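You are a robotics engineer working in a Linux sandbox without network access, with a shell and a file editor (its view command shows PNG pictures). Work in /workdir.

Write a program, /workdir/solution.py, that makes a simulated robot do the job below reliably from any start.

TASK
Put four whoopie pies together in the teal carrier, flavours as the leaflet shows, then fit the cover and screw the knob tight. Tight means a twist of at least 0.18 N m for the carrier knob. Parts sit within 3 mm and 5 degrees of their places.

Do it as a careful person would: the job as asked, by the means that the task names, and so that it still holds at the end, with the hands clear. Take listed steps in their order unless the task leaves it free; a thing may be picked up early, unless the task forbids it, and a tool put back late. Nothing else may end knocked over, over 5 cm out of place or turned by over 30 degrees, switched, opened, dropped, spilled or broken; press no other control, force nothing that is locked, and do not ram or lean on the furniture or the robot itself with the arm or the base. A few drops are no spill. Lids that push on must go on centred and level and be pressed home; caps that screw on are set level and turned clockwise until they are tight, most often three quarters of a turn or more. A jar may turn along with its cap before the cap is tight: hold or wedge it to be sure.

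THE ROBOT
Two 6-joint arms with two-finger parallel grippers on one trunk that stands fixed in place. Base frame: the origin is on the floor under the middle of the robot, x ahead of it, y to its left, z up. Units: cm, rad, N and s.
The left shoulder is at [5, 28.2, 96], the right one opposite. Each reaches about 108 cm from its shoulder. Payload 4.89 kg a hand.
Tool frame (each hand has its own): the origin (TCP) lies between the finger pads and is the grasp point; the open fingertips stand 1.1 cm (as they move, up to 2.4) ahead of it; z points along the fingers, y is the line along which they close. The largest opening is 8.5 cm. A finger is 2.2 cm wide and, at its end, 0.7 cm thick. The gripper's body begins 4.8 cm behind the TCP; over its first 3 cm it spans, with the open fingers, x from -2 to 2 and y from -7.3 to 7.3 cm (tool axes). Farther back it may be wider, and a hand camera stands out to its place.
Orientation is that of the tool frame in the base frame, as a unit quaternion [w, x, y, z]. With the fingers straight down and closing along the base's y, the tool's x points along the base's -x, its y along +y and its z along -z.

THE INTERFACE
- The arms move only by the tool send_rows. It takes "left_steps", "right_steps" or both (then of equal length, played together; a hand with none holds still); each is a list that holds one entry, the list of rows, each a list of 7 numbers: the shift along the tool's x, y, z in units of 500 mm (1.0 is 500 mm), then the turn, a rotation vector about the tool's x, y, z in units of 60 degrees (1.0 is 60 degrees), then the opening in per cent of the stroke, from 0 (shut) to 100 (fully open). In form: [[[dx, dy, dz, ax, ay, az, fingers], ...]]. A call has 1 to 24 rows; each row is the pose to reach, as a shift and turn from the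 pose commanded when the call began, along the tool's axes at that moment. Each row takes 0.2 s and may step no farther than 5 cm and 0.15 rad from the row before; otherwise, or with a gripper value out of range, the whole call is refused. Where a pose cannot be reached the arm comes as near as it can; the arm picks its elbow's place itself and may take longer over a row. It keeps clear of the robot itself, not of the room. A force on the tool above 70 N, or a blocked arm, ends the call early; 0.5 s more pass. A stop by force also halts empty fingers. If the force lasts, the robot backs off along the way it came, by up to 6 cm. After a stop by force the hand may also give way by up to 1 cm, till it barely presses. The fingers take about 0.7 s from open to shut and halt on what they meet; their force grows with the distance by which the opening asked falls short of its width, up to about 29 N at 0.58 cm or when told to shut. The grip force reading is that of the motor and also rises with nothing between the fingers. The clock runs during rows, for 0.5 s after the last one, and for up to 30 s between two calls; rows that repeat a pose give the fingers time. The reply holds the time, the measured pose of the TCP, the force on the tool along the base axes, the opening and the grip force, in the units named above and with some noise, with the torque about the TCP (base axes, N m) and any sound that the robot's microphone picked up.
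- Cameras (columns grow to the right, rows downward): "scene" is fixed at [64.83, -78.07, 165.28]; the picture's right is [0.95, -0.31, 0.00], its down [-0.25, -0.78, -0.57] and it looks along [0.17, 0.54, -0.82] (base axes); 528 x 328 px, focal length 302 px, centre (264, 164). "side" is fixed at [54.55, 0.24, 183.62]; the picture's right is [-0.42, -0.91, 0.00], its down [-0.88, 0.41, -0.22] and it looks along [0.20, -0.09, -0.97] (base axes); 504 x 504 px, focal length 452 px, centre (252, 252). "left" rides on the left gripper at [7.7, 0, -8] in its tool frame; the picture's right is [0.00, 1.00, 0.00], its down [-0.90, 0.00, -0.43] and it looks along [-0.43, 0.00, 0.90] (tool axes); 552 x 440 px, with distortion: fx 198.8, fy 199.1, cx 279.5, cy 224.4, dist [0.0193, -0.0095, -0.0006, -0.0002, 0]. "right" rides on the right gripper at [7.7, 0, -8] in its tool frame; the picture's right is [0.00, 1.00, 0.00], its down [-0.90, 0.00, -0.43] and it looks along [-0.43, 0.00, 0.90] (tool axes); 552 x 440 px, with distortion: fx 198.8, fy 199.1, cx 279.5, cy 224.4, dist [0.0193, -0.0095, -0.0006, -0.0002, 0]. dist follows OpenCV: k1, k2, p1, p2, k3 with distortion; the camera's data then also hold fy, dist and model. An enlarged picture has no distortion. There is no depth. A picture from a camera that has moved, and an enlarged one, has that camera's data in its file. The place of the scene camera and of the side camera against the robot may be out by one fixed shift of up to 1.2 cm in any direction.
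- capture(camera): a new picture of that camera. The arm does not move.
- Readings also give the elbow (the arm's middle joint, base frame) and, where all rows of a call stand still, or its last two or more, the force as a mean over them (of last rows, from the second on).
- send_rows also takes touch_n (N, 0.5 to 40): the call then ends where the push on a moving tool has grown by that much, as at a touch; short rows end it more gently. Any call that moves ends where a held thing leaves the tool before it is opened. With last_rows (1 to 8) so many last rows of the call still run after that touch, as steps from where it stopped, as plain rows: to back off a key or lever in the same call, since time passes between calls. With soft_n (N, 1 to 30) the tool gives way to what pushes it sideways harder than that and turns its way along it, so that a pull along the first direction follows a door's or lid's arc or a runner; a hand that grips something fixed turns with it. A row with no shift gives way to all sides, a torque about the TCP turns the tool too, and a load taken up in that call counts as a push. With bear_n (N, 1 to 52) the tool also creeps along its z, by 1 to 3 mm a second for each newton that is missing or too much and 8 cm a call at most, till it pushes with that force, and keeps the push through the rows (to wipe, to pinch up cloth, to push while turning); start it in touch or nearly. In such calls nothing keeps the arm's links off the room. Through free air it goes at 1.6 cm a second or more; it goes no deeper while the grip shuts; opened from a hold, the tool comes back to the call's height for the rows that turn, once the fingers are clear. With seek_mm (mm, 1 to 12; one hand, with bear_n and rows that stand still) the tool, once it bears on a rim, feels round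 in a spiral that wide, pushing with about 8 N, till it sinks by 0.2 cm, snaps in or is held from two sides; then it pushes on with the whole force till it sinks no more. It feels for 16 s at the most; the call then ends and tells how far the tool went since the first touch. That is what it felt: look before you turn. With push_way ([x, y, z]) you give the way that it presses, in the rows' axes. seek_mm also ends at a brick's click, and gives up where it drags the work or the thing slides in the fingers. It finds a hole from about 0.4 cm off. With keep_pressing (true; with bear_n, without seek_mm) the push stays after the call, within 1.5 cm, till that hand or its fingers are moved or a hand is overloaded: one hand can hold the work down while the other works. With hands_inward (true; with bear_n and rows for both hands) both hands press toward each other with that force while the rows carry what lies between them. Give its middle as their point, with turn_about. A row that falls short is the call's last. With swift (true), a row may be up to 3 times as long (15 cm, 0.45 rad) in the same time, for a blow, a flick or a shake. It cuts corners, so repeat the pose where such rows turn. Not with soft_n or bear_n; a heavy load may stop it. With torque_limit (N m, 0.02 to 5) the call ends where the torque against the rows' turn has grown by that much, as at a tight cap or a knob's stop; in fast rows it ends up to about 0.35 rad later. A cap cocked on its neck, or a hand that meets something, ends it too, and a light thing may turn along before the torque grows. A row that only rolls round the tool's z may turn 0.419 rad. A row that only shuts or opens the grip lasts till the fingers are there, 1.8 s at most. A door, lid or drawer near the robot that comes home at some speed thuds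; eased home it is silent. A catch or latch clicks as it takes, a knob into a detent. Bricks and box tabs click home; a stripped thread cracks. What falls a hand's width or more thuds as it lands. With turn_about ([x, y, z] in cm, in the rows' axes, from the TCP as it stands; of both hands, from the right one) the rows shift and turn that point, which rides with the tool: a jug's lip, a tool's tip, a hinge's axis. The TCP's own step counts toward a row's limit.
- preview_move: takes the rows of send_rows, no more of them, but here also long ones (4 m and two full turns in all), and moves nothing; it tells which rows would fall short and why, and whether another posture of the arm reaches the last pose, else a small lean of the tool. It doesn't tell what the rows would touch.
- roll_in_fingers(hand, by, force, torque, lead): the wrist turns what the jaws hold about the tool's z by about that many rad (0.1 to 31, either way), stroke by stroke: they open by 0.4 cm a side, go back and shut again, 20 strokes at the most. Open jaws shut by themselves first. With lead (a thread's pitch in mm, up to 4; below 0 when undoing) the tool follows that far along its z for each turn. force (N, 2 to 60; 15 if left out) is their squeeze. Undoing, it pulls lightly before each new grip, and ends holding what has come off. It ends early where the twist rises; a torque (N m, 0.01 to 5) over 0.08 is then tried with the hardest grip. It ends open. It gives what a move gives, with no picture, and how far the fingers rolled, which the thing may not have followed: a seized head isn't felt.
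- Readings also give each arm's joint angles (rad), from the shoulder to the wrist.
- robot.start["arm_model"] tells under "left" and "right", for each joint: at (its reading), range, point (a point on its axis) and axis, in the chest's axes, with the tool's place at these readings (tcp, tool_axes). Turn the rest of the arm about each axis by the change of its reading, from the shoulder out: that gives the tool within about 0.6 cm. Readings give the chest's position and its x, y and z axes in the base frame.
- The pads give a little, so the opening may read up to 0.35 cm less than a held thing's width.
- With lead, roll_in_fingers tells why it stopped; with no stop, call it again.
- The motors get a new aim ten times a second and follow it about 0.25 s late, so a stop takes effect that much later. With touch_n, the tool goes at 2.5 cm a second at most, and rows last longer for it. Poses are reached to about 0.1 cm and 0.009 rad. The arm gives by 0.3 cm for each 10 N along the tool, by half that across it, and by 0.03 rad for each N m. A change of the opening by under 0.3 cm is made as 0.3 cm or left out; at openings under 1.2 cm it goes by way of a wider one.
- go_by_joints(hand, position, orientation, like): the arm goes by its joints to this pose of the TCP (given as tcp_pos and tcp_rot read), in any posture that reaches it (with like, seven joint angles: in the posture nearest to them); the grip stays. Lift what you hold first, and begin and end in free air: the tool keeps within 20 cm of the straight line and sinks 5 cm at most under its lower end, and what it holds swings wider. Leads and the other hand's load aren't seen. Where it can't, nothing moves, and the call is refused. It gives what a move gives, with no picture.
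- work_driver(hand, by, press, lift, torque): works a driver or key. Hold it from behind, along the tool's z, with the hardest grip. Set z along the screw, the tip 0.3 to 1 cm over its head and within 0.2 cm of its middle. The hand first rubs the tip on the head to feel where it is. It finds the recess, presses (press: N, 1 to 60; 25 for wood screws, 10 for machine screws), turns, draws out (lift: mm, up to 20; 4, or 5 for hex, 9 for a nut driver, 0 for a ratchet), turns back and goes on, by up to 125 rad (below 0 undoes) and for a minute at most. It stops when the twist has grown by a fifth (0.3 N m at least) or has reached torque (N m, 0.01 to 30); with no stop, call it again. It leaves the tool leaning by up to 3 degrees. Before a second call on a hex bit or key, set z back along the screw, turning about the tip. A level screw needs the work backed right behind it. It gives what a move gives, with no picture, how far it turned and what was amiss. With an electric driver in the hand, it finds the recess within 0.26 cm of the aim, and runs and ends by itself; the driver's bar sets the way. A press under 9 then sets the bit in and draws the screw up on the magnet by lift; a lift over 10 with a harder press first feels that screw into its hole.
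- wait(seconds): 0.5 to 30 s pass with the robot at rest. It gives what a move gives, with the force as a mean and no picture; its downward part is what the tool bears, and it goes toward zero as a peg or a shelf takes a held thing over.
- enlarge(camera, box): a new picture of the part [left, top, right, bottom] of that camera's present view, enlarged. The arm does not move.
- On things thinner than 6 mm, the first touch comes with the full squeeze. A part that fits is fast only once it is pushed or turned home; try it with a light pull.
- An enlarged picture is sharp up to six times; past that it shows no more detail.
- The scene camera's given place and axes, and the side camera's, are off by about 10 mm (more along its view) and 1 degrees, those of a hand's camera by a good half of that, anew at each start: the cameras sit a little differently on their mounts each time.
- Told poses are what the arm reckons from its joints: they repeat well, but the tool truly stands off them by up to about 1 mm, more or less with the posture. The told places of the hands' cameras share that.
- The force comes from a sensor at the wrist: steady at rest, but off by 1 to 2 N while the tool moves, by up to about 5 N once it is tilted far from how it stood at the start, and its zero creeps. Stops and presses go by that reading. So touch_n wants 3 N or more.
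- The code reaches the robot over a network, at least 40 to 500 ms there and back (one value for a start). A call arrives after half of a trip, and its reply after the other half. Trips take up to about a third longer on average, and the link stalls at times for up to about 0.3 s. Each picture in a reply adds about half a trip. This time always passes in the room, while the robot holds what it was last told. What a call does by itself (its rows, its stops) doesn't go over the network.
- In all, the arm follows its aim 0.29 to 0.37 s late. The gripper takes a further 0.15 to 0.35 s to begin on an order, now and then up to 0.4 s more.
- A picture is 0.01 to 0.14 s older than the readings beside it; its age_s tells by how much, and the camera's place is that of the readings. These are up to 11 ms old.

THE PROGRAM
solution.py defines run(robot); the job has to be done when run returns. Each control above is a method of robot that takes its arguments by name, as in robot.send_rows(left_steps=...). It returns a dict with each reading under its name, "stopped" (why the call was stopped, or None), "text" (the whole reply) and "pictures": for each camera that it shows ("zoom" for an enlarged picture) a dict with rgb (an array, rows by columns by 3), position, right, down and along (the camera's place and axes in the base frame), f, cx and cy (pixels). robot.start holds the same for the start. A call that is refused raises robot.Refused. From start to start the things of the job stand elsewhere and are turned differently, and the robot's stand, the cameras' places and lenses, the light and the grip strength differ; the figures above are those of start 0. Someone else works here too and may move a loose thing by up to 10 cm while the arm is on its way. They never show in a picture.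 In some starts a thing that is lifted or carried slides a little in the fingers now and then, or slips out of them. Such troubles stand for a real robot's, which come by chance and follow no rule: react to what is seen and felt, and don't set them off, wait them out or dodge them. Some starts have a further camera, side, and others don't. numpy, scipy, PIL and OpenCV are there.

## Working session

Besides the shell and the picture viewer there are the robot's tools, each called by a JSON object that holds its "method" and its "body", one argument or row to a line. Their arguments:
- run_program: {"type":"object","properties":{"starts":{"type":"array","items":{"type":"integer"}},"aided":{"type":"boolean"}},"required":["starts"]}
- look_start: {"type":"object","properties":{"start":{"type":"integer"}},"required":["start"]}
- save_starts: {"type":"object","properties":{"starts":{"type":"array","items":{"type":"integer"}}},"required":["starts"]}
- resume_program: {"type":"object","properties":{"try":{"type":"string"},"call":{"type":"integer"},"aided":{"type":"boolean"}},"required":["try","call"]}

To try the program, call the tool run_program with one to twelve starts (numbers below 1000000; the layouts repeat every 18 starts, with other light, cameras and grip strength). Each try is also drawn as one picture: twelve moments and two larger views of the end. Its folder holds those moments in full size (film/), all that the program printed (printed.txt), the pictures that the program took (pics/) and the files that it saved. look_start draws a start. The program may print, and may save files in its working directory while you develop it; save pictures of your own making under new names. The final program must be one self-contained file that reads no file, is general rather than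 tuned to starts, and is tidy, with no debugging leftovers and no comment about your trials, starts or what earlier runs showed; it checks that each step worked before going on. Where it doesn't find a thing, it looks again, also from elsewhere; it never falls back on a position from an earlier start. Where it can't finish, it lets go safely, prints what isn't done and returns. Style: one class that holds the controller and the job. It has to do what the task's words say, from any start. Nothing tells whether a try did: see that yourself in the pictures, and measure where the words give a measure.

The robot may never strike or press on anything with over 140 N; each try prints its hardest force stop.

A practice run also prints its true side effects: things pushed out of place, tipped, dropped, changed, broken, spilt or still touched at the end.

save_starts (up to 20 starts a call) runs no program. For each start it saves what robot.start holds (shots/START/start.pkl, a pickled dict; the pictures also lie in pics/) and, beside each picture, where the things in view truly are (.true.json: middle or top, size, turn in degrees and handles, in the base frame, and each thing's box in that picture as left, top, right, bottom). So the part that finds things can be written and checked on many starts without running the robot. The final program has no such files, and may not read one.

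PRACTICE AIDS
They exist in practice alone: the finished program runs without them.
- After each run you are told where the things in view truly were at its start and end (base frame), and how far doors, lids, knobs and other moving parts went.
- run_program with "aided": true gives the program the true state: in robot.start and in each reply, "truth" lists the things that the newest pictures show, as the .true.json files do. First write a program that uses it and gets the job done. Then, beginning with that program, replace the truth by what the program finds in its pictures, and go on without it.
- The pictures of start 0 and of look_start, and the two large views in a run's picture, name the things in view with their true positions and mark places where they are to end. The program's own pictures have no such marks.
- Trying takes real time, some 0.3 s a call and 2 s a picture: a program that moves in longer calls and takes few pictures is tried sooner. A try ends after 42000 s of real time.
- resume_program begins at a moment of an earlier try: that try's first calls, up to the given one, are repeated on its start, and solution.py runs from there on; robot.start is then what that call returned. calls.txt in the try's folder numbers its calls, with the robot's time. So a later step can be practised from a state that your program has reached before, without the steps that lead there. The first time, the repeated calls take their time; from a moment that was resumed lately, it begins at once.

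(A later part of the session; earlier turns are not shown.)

View /workdir/v/side0.png

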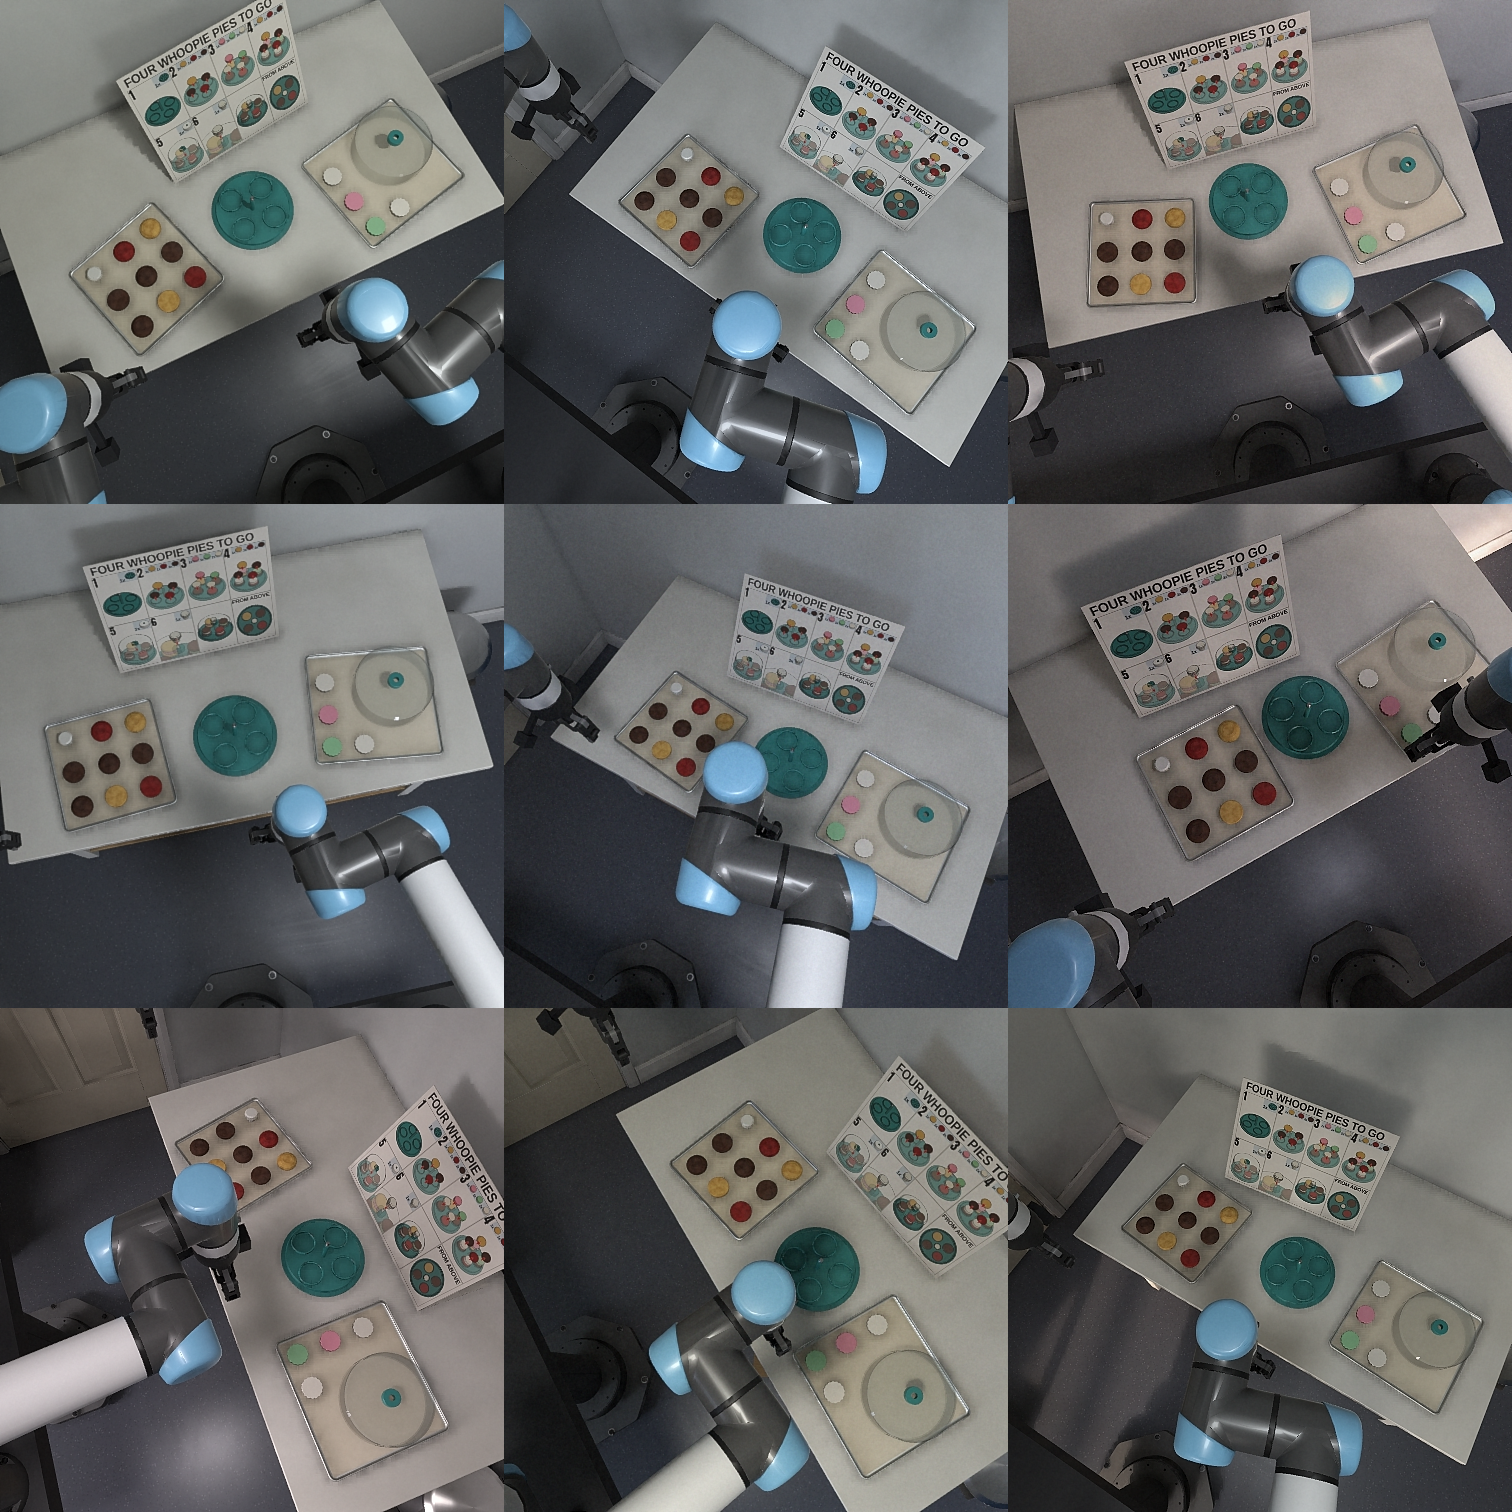

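View /workdir/v/scene0.png

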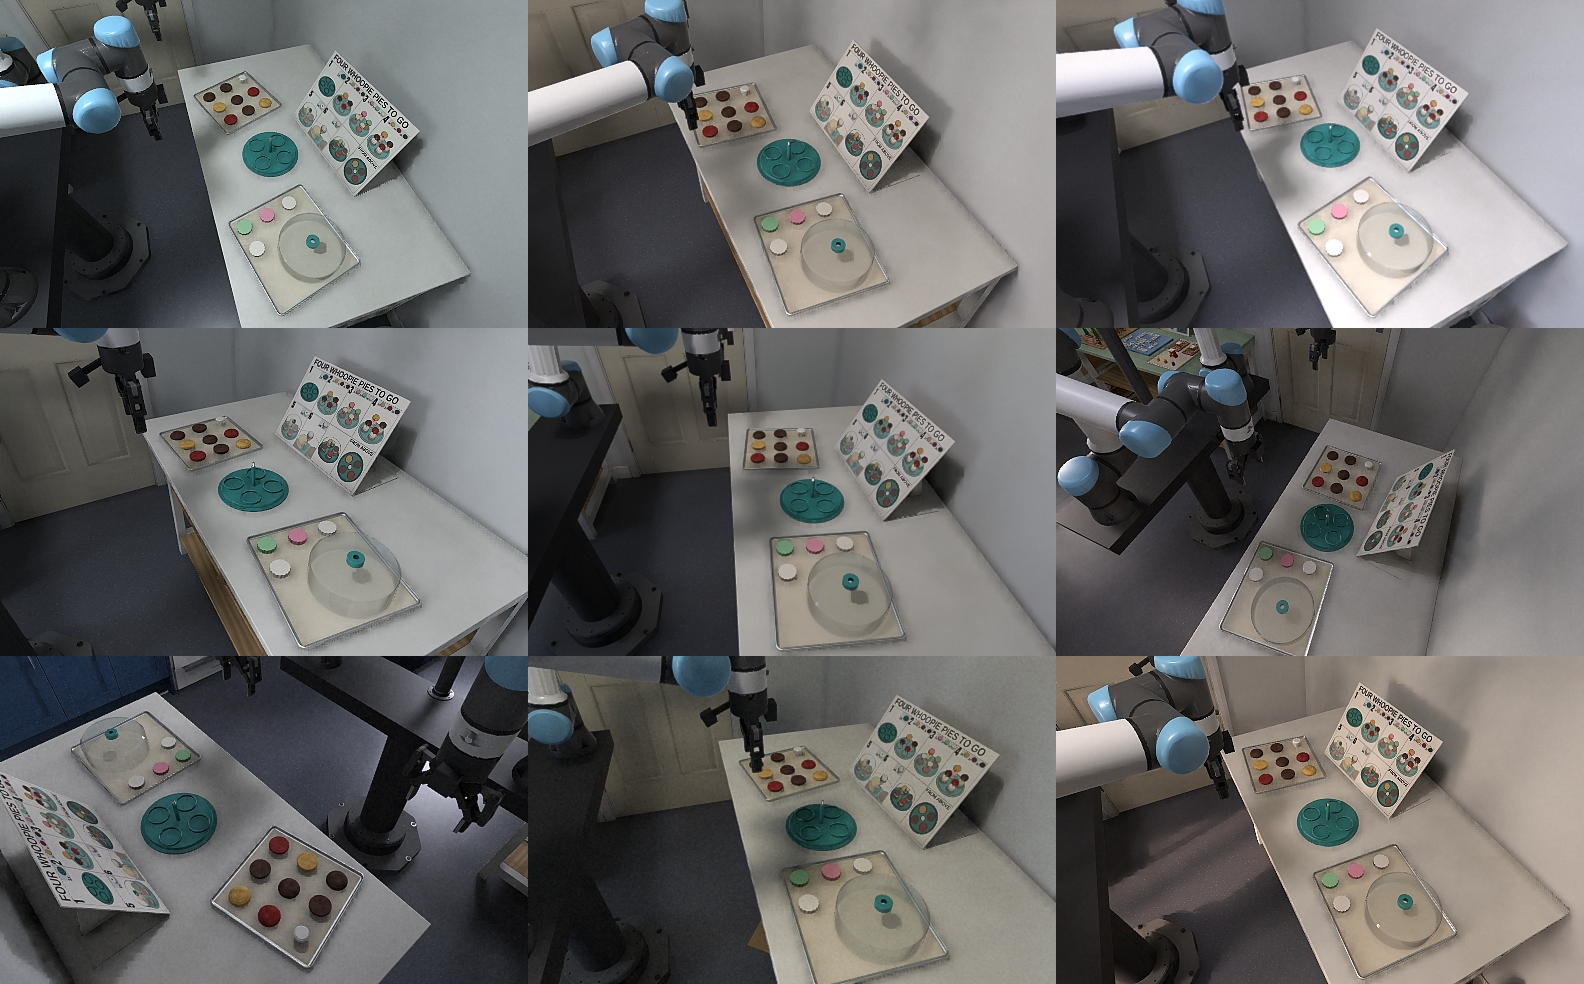

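View /workdir/v/side1.png

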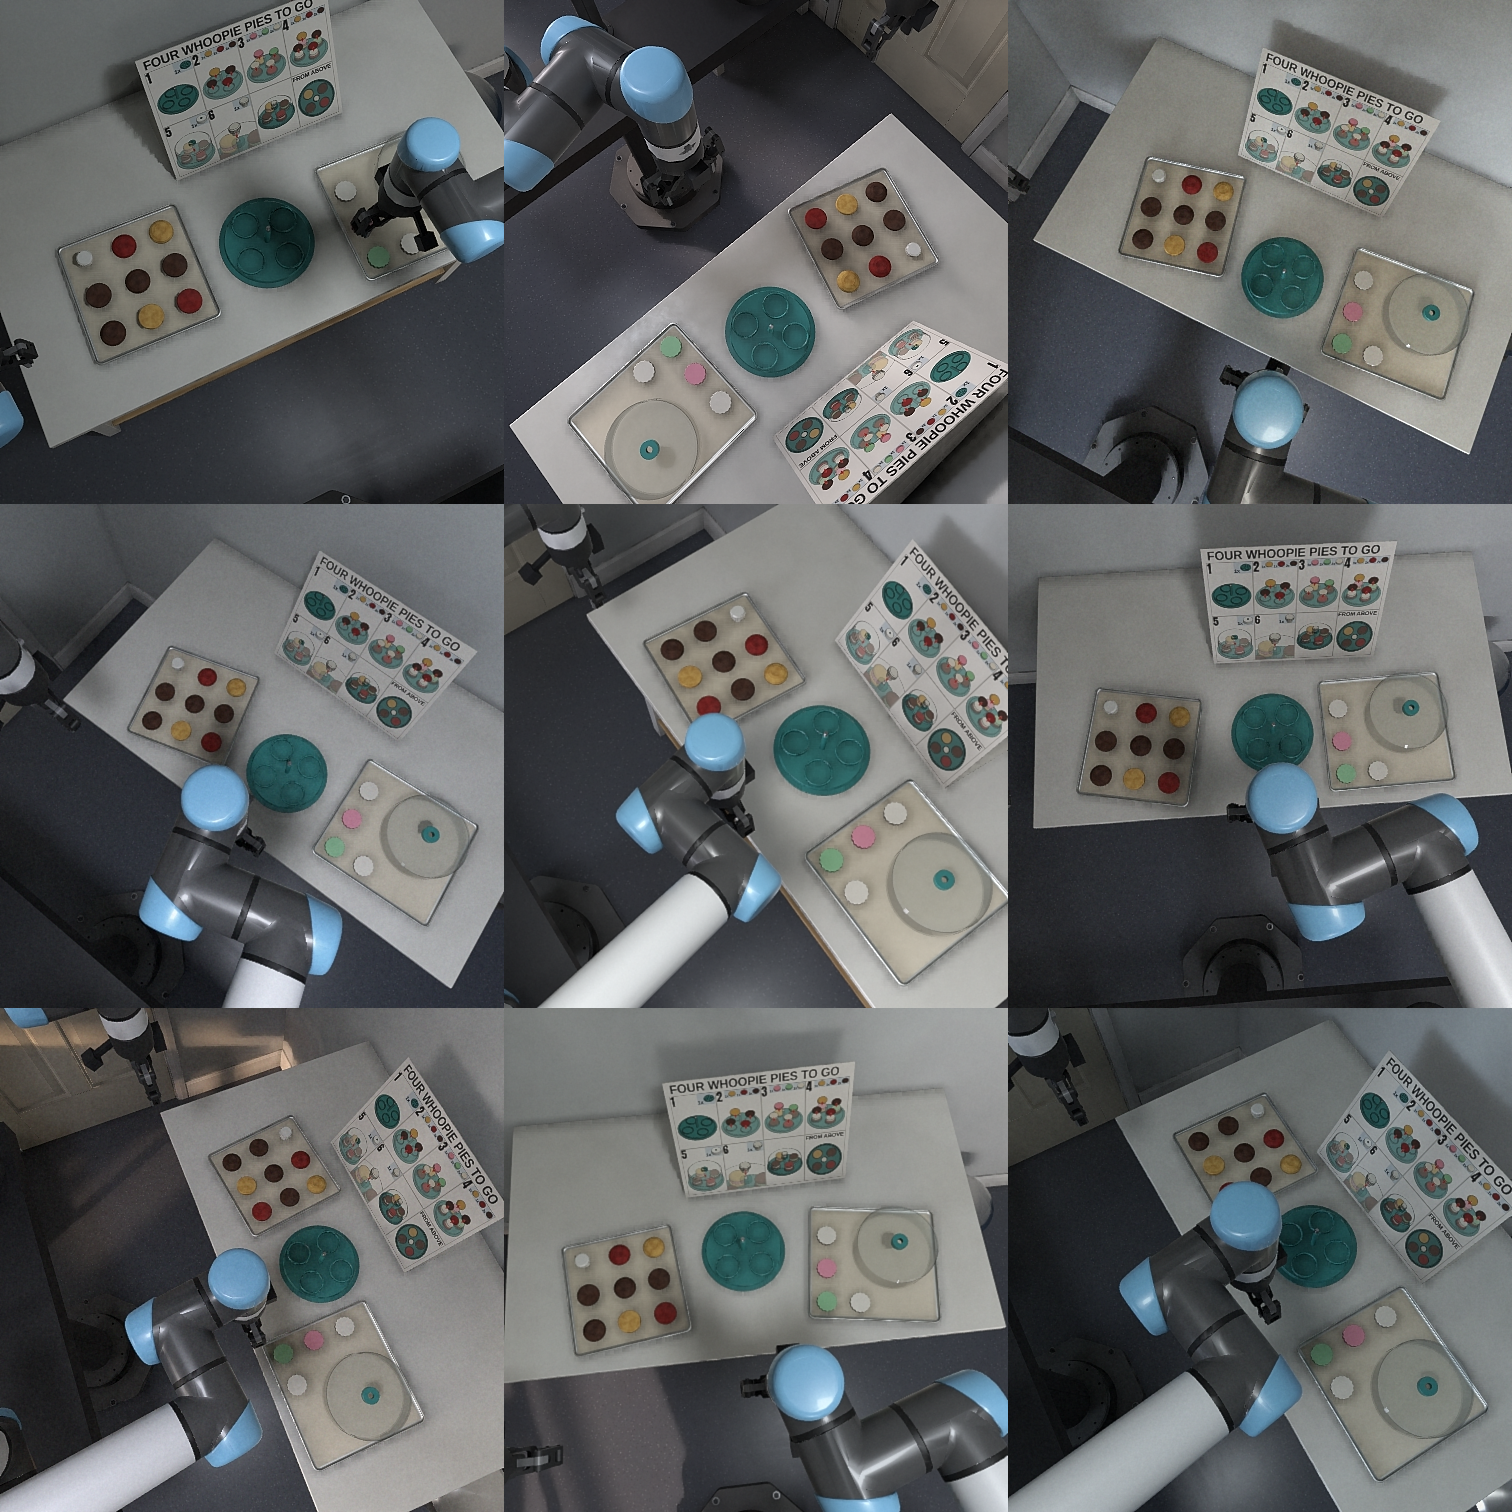

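View /workdir/v/scene1.png

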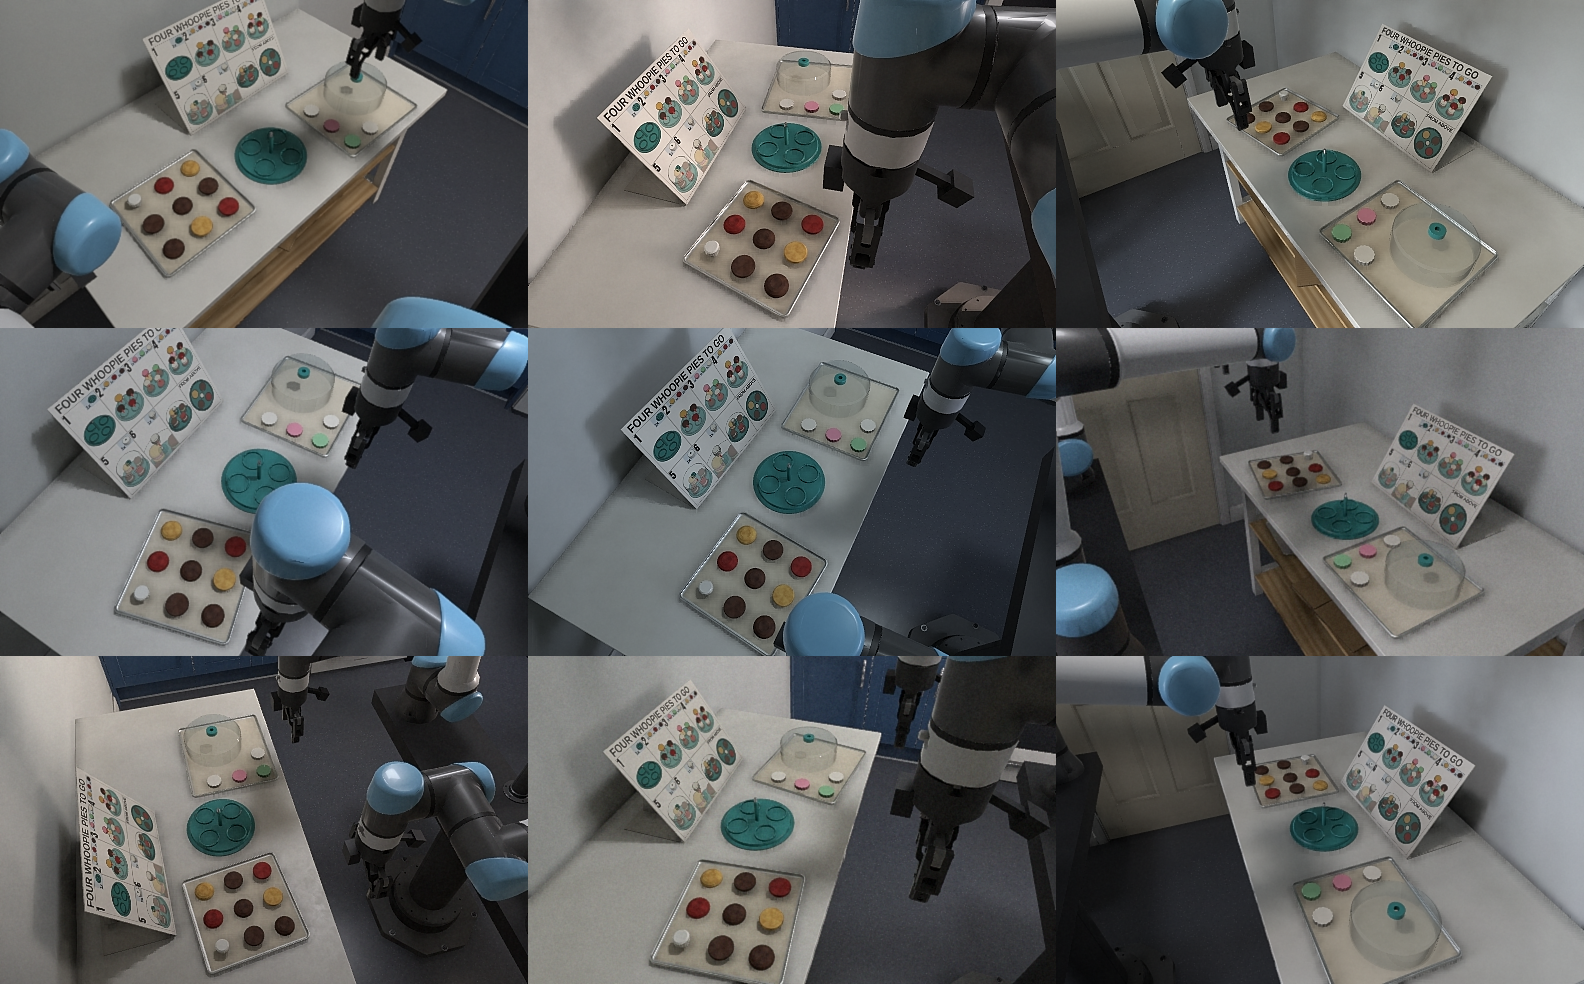

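```bash
cd /workdir; cat > solution.py <<'E'
import numpy as np, cv2
def run(robot):
    def z(cam, box, name):
        r = robot.enlarge(camera=cam, box=box)
        p = r['pictures']['zoom']
        print(name, p['rgb'].shape, {k: v for k, v in p.items() if k != 'rgb'}, r['time_s'] if 'time_s' in r else None)
        cv2.imwrite(name + '.png', p['rgb'][..., ::-1])
        return r
    r = z('side', [125, 50, 350, 200], 'leaf')
    print(r.keys(), r['text'])
    z('side', [140, 60, 240, 140], 'leaf1')
    z('side', [215, 60, 315, 140], 'leaf2')
    z('side', [150, 120, 250, 200], 'leaf3')
    z('side', [220, 115, 320, 195], 'leaf4')
    z('side', [190, 195, 290, 295], 'car')
    z('side', [50, 210, 190, 350], 'tray')
    z('side', [295, 195, 445, 320], 'fill')
E
python3 -c "
import cv2
im=cv2.imread('shots/16/pics/000_side.png'); print(im.shape)"
```

```text
(504, 504, 3)
```

{"method": "run_program", "body": {
  "starts": [16]
}}

```text
start 16: the program ran to its end; ended at 5 s after 8 calls; force stops 0; side effects: none; picture: runs/002_start16/film.png
truly, at the start (base frame, cm): pie carrier middle [88.4, -7.9, 78.8], turned -91.0 degrees; chocolate cake cap middle [82.9, 13.2, 75.3], turned -173.0 degrees; marshmallow filling middle [89.8, -29.1, 75.0], turned -98.0 degrees; chocolate cake cap middle [81.8, 21.8, 75.3], turned -83.0 degrees; red velvet cake cap middle [74.4, 12.1, 75.3], turned -133.0 degrees; marshmallow filling middle [72.0, -34.6, 75.0], turned -98.0 degrees; red velvet cake cap middle [90.4, 22.8, 75.3], turned -13.0 degrees; chocolate cake cap middle [80.8, 30.3, 75.3], turned -93.0 degrees; mint filling middle [73.1, -26.6, 75.0], turned -98.0 degrees; chocolate cake cap middle [72.2, 29.2, 75.3], turned 57.0 degrees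; vanilla cake cap middle [73.3, 20.7, 75.3], turned -53.0 degrees; strawberry filling middle [81.3, -27.8, 75.0], turned -98.0 degrees; vanilla cake cap middle [91.4, 14.3, 75.3], turned 127.0 degrees; carrier cover middle [84.3, -44.8, 78.3], turned -98.0 degrees; carrier knob middle [89.3, 31.4, 75.9], turned -83.0 degrees
truly, at the end (base frame, cm): pie carrier middle [88.4, -7.9, 78.8], turned -91.0 degrees; chocolate cake cap middle [82.9, 13.2, 75.3], turned -173.0 degrees; marshmallow filling middle [89.8, -29.1, 75.0], turned -98.0 degrees; chocolate cake cap middle [81.8, 21.8, 75.3], turned -83.0 degrees; red velvet cake cap middle [74.4, 12.1, 75.3], turned -133.0 degrees; marshmallow filling middle [72.0, -34.6, 75.0], turned -98.0 degrees; red velvet cake cap middle [90.4, 22.8, 75.3], turned -13.0 degrees; chocolate cake cap middle [80.8, 30.3, 75.3], turned -93.0 degrees; mint filling middle [73.1, -26.6, 75.0], turned -98.0 degrees; chocolate cake cap middle [72.2, 29.2, 75.3], turned 57.0 degrees; vanilla cake cap middle [73.3, 20.7, 75.3], turned -53.0 degrees; strawberry filling middle [81.3, -27.8, 75.0], turned -98.0 degrees; vanilla cake cap middle [91.4, 14.3, 75.3], turned 127.0 degrees; carrier cover middle [84.3, -44.8, 78.3], turned -98.0 degrees; carrier knob middle [89.3, 31.4, 75.9], turned -83.0 degrees
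leaf (504, 504, 3) {'position': array([ 52.89,  -5.87, 184.16]), 'right': array([-0.1142, -0.9935,  0.    ]), 'down': array([-0.9538,  0.1096, -0.2796]), 'along': array([ 0.2778, -0.0319, -0.9601]), 'f': 1022.7, 'cx': 284.5, 'cy': 536.5, 'age_s': 0.094} None
dict_keys(['stopped', 'text', '2.24 times; it has an f, cx and cy of its own', 'pictures']) 2.24 times; it has an f, cx and cy of its own
leaf1 (504, 504, 3) {'position': array([ 52.89,  -5.87, 184.16]), 'right': array([-0.1142, -0.9935,  0.    ]), 'down': array([-0.9538,  0.1096, -0.2796]), 'along': array([ 0.2778, -0.0319, -0.9601]), 'f': 2301.1, 'cx': 564.5, 'cy': 1018.1, 'age_s': 0.082} None
leaf2 (504, 504, 3) {'position': array([ 52.89,  -5.87, 184.16]), 'right': array([-0.1142, -0.9935,  0.    ]), 'down': array([-0.9538,  0.1096, -0.2796]), 'along': array([ 0.2778, -0.0319, -0.9601]), 'f': 2301.1, 'cx': 186.5, 'cy': 1018.1, 'age_s': 0.093} None
leaf3 (504, 504, 3) {'position': array([ 52.89,  -5.87, 184.16]), 'right': array([-0.1142, -0.9935,  0.    ]), 'down': array([-0.9538,  0.1096, -0.2796]), 'along': array([ 0.2778, -0.0319, -0.9601]), 'f': 2301.1, 'cx': 514.1, 'cy': 715.7, 'age_s': 0.094} None
leaf4 (504, 504, 3) {'position': array([ 52.89,  -5.87, 184.16]), 'right': array([-0.1142, -0.9935,  0.    ]), 'down': array([-0.9538,  0.1096, -0.2796]), 'along': array([ 0.2778, -0.0319, -0.9601]), 'f': 2301.1, 'cx': 161.3, 'cy': 740.9, 'age_s': 0.092} None
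car (504, 504, 3) {'position': array([ 52.89,  -5.87, 184.16]), 'right': array([-0.1142, -0.9935,  0.    ]), 'down': array([-0.9538,  0.1096, -0.2796]), 'along': array([ 0.2778, -0.0319, -0.9601]), 'f': 2301.1, 'cx': 312.5, 'cy': 287.3, 'age_s': 0.089} None
tray (504, 504, 3) {'position': array([ 52.89,  -5.87, 184.16]), 'right': array([-0.1142, -0.9935,  0.    ]), 'down': array([-0.9538,  0.1096, -0.2796]), 'along': array([ 0.2778, -0.0319, -0.9601]), 'f': 1643.7, 'cx': 727.2, 'cy': 151.2, 'age_s': 0.087} None
fill (504, 504, 3) {'position': array([ 52.89,  -5.87, 184.16]), 'right': array([-0.1142, -0.9935,  0.    ]), 'down': array([-0.9538,  0.1096, -0.2796]), 'along': array([ 0.2778, -0.0319, -0.9601]), 'f': 1534.1, 'cx': -144.5, 'cy': 233.5, 'age_s': 0.075} None
```

```bash
cd /workdir; ls -R runs | head -50; cat runs/002_start16/calls.txt; cat > mont.py <<'E'
import sys, cv2, numpy as np
# usage: mont.py out cols scale files...
out, cols, sc = sys.argv[1], int(sys.argv[2]), float(sys.argv[3])
ims=[cv2.imread(f) for f in sys.argv[4:]]
ims=[cv2.resize(i,None,fx=sc,fy=sc,interpolation=cv2.INTER_AREA if sc<1 else cv2.INTER_CUBIC) for i in ims]
W=max(i.shape[1] for i in ims);H=max(i.shape[0] for i in ims)
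rows=(len(ims)+cols-1)//cols
o=np.zeros((H*rows,W*cols,3),np.uint8)
import os
for j,im in enumerate(ims):
    im=im.copy()
    cv2.putText(im,os.path.basename(sys.argv[4+j])[:-4],(3,12),0,0.4,(0,255,255),1)
    o[j//cols*H:j//cols*H+im.shape[0], j%cols*W:j%cols*W+im.shape[1]]=im
cv2.imwrite(out,o)
E
D=$(dirname $(find runs -name leaf1.png)); python3 mont.py v/a.png 2 1.5 $D/leaf[1-4].png;  python3 mont.py v/b.png 2 1.3 $D/{leaf,car,tray,fill}.png
```

```text
runs:
002_start16

runs/002_start16:
calls.txt
car.png
fill.png
film
film.png
leaf.png
leaf1.png
leaf2.png
leaf3.png
leaf4.png
pics
printed.txt
solution.py
tray.png

runs/002_start16/film:
00_0s.png
01_0s.png
02_0s.png
03_0s.png
04_0s.png
05_0s.png
06_5s.png
07_5s.png
08_5s.png
09_5s.png
10_5s.png
11_5s.png

runs/002_start16/pics:
000_left.json
000_left.png
000_right.json
000_right.png
000_scene.json
000_scene.png
000_side.json
000_side.png
001_zoom.json
001_zoom.png
002_zoom.json
002_zoom.png
003_zoom.json
003_zoom.png
004_zoom.json
004_zoom.png
1 0.2 s enlarge
2 0.8 s enlarge
3 1.4 s enlarge
4 2.0 s enlarge
5 2.6 s enlarge
6 3.2 s enlarge
7 3.8 s enlarge
8 4.3 s enlarge
```

View /workdir/v/a.png

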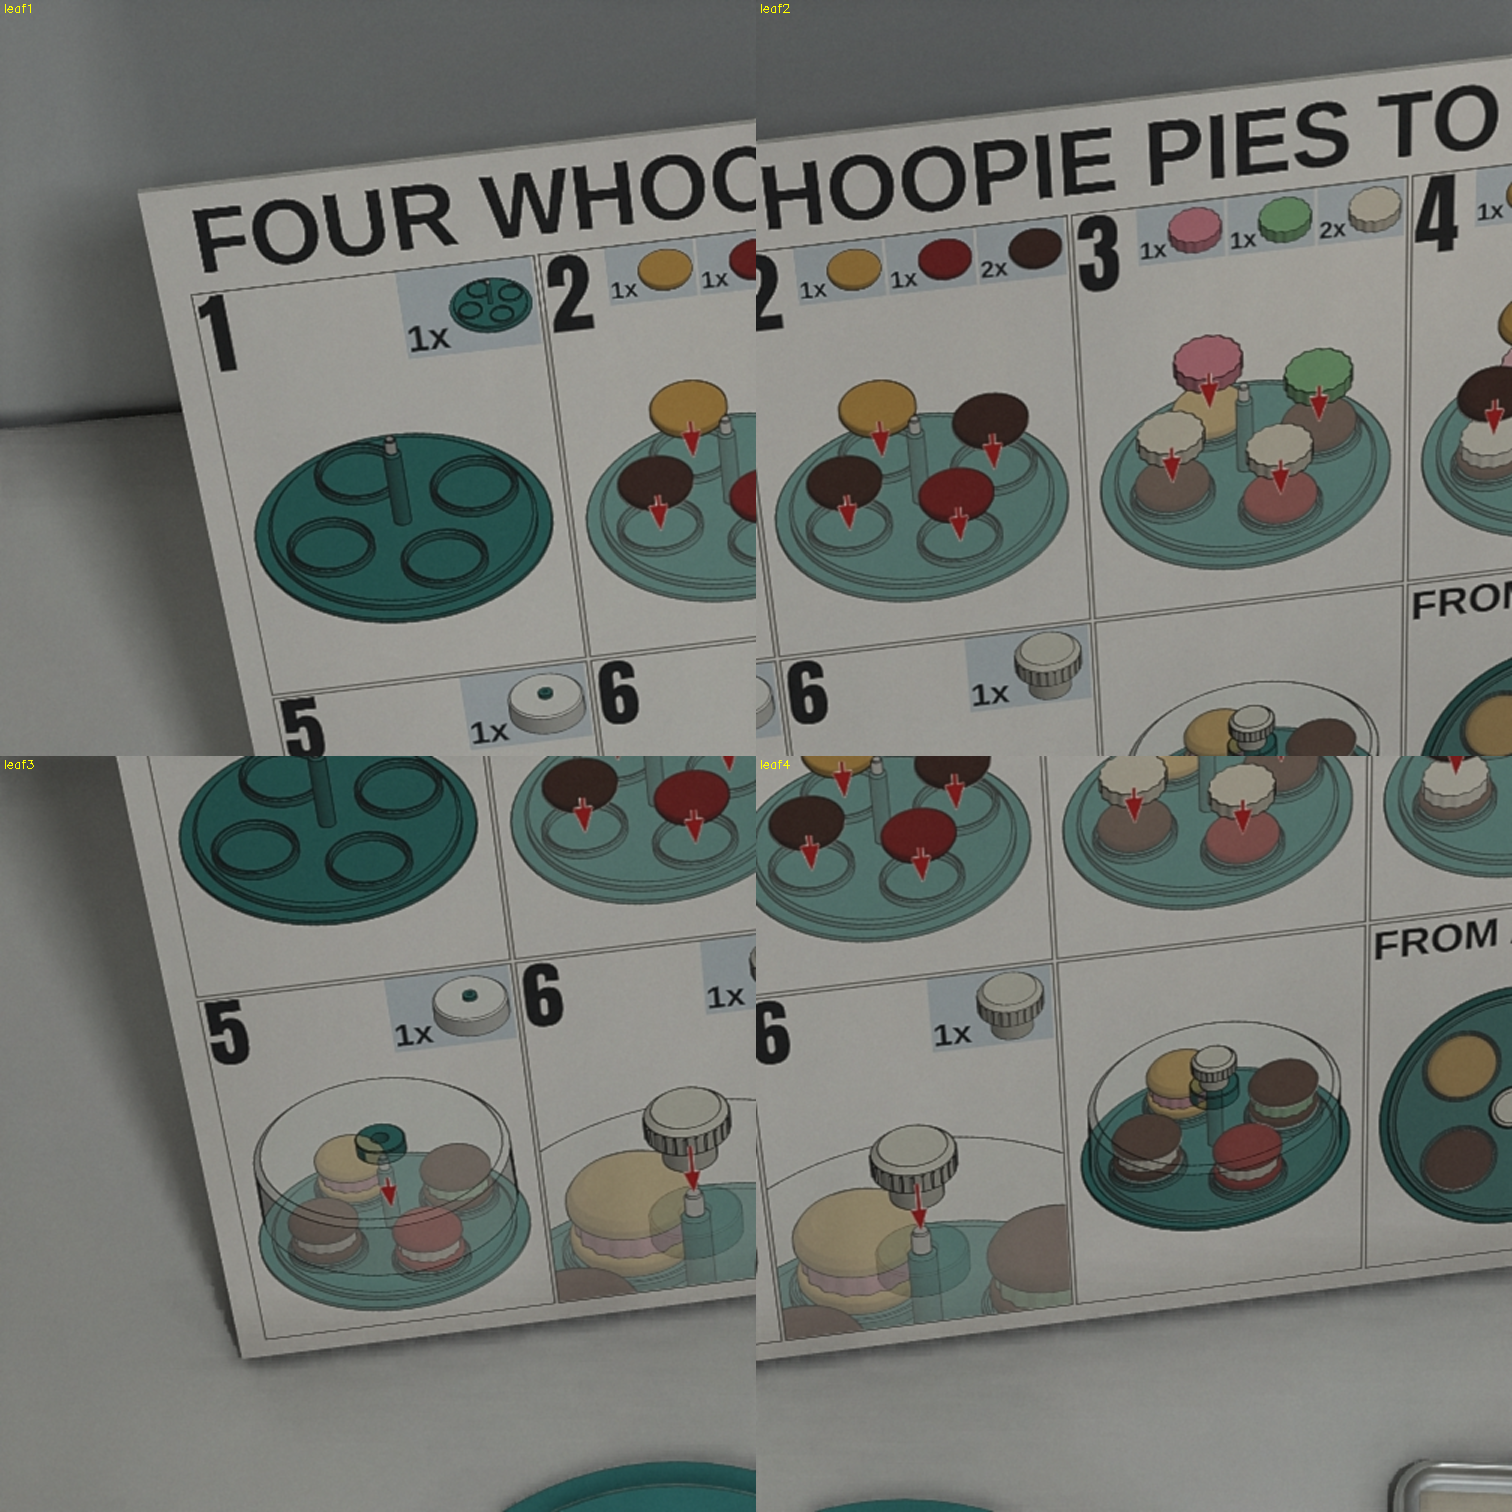

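View /workdir/v/b.png

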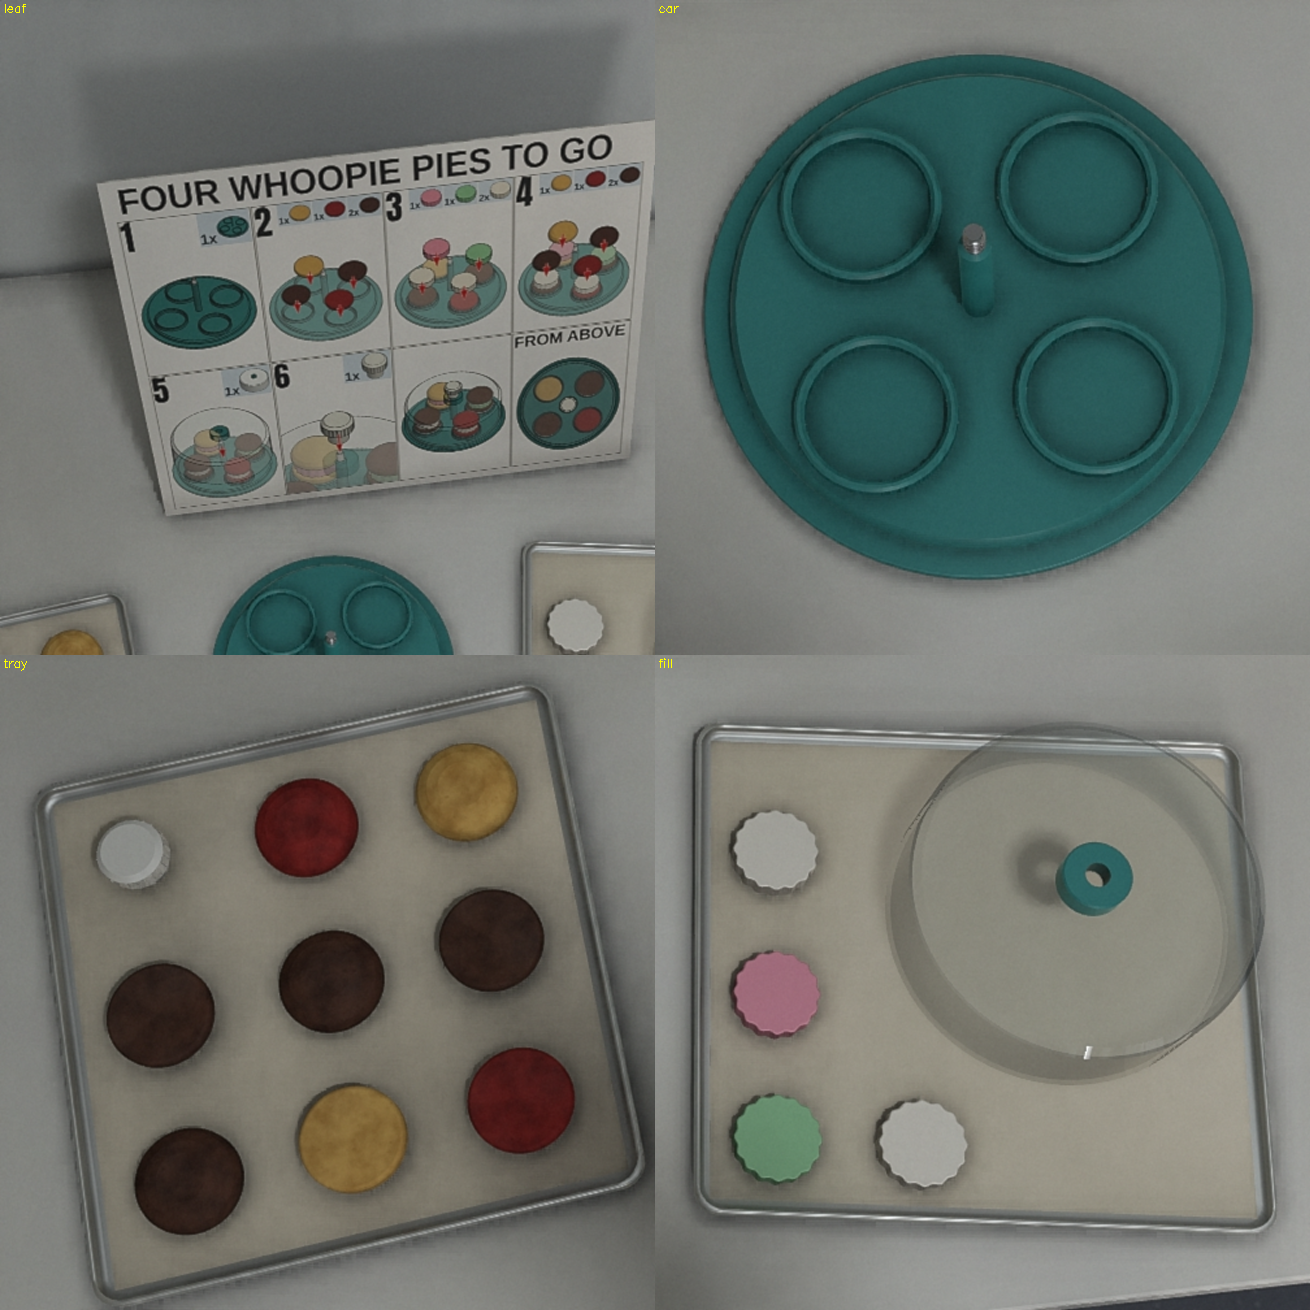

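```bash
cd /workdir; cat > truth.py <<'E'
import json, glob, numpy as np
def things(i):
    th={}
    for f in glob.glob(f'/workdir/shots/{i}/pics/*.true.json'):
        for t in json.load(open(f))['things']:
            th[(t['name'],tuple(t['centre']))]=t
    return list(th.values())
E
python3 -c "
from truth import *
L=np.array([6,42]);R=np.array([6,-42])
for i in range(18):
    T=things(i)
    c=[t for t in T if t['name']=='pie carrier'][0]
    yaw=np.radians((c['yaw']+45)%90-45)
    w=[np.array(c['centre'][:2])+6*np.array([np.cos(yaw+a),np.sin(yaw+a)]) for a in np.radians([45,-45,135,-135])]
    f=lambda p:'%3.0f/%3.0f'%(np.linalg.norm(np.array(p[:2])-L),np.linalg.norm(np.array(p[:2])-R))
    print(i,'post',f(c['centre']),'wells FL FR NL NR',[f(p) for p in w],'knob',[f(t['centre']) for t in T if 'knob' in t['name']],'cover',[f(t['centre']) for t in T if 'cover' in t['name']])
    print('     ',' '.join(t['name'][:3]+('v' if t['tilt'] else '^')+f(t['centre']) for t in sorted(T,key=lambda t:(-t['tilt'],t['name'])) if 'cap' in t['name']), '|', ' '.join(t['name'][:3]+f(t['centre']) for t in T if 'fill' in t['name']))
"
```

```text
0 post 100/ 87 wells FL FR NL NR ['101/ 92', '106/ 90', ' 94/ 84', ' 99/ 81'] knob [' 84/108'] cover ['126/ 83']
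      chov 87/ 95 chov 77/100 redv 81/ 87 vanv 75/ 89 cho^ 82/ 97 cho^ 70/ 93 red^ 89/106 van^ 94/103 | mar113/ 82 mar112/ 67 min105/ 65 str109/ 73
1 post  93/ 86 wells FL FR NL NR [' 95/ 92', ' 99/ 88', ' 88/ 85', ' 91/ 80'] knob [' 80/107'] cover ['116/ 75']
      chov 74/ 89 chov 71/102 redv 66/ 83 vanv 64/ 90 cho^ 72/ 95 cho^ 63/ 97 red^ 81/101 van^ 82/ 95 | mar108/ 81 mar100/ 62 min 94/ 64 str101/ 72
2 post  94/ 83 wells FL FR NL NR [' 96/ 89', '100/ 85', ' 88/ 82', ' 92/ 78'] knob [' 82/105'] cover ['121/ 76']
      chov 76/ 86 chov 74/100 redv 68/ 81 vanv 66/ 88 cho^ 74/ 93 cho^ 65/ 95 red^ 83/ 98 van^ 84/ 92 | mar108/ 76 mar107/ 61 min100/ 59 str104/ 67
3 post  94/ 82 wells FL FR NL NR [' 94/ 87', '100/ 86', ' 88/ 79', ' 95/ 77'] knob [' 85/109'] cover ['125/ 82']
      chov 83/ 93 chov 77/102 redv 75/ 85 vanv 71/ 90 cho^ 79/ 97 cho^ 68/ 96 red^ 87/104 van^ 91/100 | mar117/ 86 mar109/ 68 min104/ 69 str110/ 77
4 post  98/ 87 wells FL FR NL NR ['101/ 93', '104/ 89', ' 93/ 86', ' 96/ 82'] knob [' 87/110'] cover ['123/ 83']
      chov 82/ 92 chov 79/104 redv 73/ 86 vanv 71/ 92 cho^ 80/ 98 cho^ 70/ 99 red^ 88/104 van^ 90/ 98 | mar114/ 88 mar107/ 70 min102/ 71 str108/ 79
5 post  93/ 80 wells FL FR NL NR [' 94/ 86', ' 99/ 83', ' 87/ 78', ' 93/ 75'] knob [' 83/102'] cover ['117/ 75']
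      chov 81/ 85 chov 75/ 96 redv 74/ 78 vanv 70/ 84 cho^ 78/ 90 cho^ 67/ 89 red^ 86/ 97 van^ 89/ 93 | mar106/ 77 mar103/ 60 min 96/ 60 str101/ 68 fil111/ 71
6 post 103/ 88 wells FL FR NL NR ['105/ 93', '109/ 90', ' 97/ 86', '101/ 82'] knob [' 83/108'] cover ['127/ 84']
      chov 84/ 93 chov 75/100 redv 78/ 85 vanv 72/ 88 cho^ 79/ 96 cho^ 68/ 93 red^ 87/104 van^ 91/101 | mar117/ 86 mar112/ 69 min105/ 69 str111/ 77
7 post  95/ 79 wells FL FR NL NR [' 97/ 85', '101/ 81', ' 89/ 77', ' 94/ 73'] knob [' 82/104'] cover ['121/ 77']
      chov 83/ 89 chov 74/ 97 redv 76/ 81 vanv 71/ 85 cho^ 78/ 92 cho^ 66/ 90 red^ 85/100 van^ 90/ 97 | mar111/ 80 mar106/ 63 min 99/ 63 str105/ 71 fil115/ 73
8 post  95/ 85 wells FL FR NL NR [' 97/ 91', '101/ 87', ' 89/ 83', ' 94/ 80'] knob [' 87/114'] cover ['122/ 82']
      chov 80/ 95 chov 78/108 redv 72/ 89 vanv 70/ 96 cho^ 79/101 cho^ 70/103 red^ 87/107 van^ 88/101 | mar114/ 86 mar107/ 69 min101/ 70 str107/ 78
9 post  90/ 78 wells FL FR NL NR [' 93/ 84', ' 96/ 79', ' 85/ 78', ' 88/ 72'] knob [' 86/108'] cover ['116/ 72']
      chov 83/ 91 chov 78/102 redv 75/ 84 vanv 72/ 90 cho^ 80/ 96 cho^ 70/ 96 red^ 88/103 van^ 91/ 98 | mar106/ 76 mar101/ 59 min 95/ 60 str100/ 68 fil110/ 69
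10 post  94/ 78 wells FL FR NL NR [' 96/ 84', '100/ 80', ' 88/ 77', ' 93/ 72'] knob [' 84/104'] cover ['121/ 77']
      chov 77/ 85 chov 76/ 99 redv 69/ 80 vanv 67/ 87 cho^ 76/ 92 cho^ 67/ 95 red^ 84/ 97 van^ 85/ 91 | mar110/ 79 mar106/ 62 min 99/ 62 str105/ 70
11 post  92/ 75 wells FL FR NL NR [' 92/ 80', ' 98/ 78', ' 86/ 72', ' 92/ 70'] knob [' 83/104'] cover ['121/ 77']
      chov 85/ 90 chov 75/ 97 redv 78/ 82 vanv 72/ 85 cho^ 79/ 93 cho^ 68/ 89 red^ 87/101 van^ 91/ 98 | mar110/ 79 mar107/ 63 min100/ 62 str105/ 70
12 post  91/ 76 wells FL FR NL NR [' 91/ 81', ' 97/ 79', ' 85/ 73', ' 91/ 70'] knob [' 79/103'] cover ['120/ 77']
      chov 81/ 89 chov 72/ 96 redv 75/ 81 vanv 69/ 84 cho^ 76/ 92 cho^ 64/ 88 red^ 83/100 van^ 88/ 97 | mar110/ 79 mar106/ 62 min 99/ 62 str104/ 71
13 post  94/ 81 wells FL FR NL NR [' 95/ 86', ' 99/ 83', ' 88/ 79', ' 93/ 75'] knob [' 82/104'] cover ['119/ 76']
      chov 77/ 86 chov 73/ 98 redv 69/ 79 vanv 67/ 86 cho^ 75/ 92 cho^ 65/ 92 red^ 83/ 98 van^ 86/ 92 | mar109/ 79 mar104/ 62 min 98/ 63 str103/ 71
14 post  91/ 76 wells FL FR NL NR [' 91/ 82', ' 97/ 79', ' 85/ 74', ' 91/ 71'] knob [' 82/105'] cover ['116/ 74']
      chov 75/ 86 chov 73/100 redv 67/ 81 vanv 65/ 88 cho^ 74/ 93 cho^ 65/ 95 red^ 82/ 98 van^ 84/ 92 | mar106/ 77 mar101/ 60 min 95/ 60 str100/ 68
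15 post  94/ 81 wells FL FR NL NR [' 95/ 86', '100/ 83', ' 88/ 79', ' 93/ 75'] knob [' 84/106'] cover ['115/ 72']
      chov 84/ 90 chov 76/ 98 redv 77/ 82 vanv 72/ 87 cho^ 79/ 94 cho^ 68/ 92 red^ 87/101 van^ 91/ 98 | mar104/ 75 mar100/ 58 min 93/ 59 str 99/ 67 fil109/ 68
16 post  96/ 89 wells FL FR NL NR [' 98/ 95', '102/ 92', ' 91/ 87', ' 95/ 84'] knob [' 84/111'] cover ['117/ 78']
      chov 82/ 95 chov 76/104 redv 75/ 87 vanv 71/ 92 cho^ 78/ 99 cho^ 67/ 97 red^ 87/106 van^ 90/102 | mar110/ 85 mar101/ 66 min 96/ 69 str103/ 77
17 post  93/ 83 wells FL FR NL NR [' 95/ 89', ' 99/ 85', ' 88/ 82', ' 92/ 77'] knob [' 85/109'] cover ['121/ 79']
      chov 82/ 92 chov 77/103 redv 74/ 85 vanv 71/ 91 cho^ 79/ 97 cho^ 68/ 97 red^ 87/104 van^ 90/ 99 | mar111/ 82 mar106/ 65 min100/ 65 str105/ 74 fil115/ 75
```

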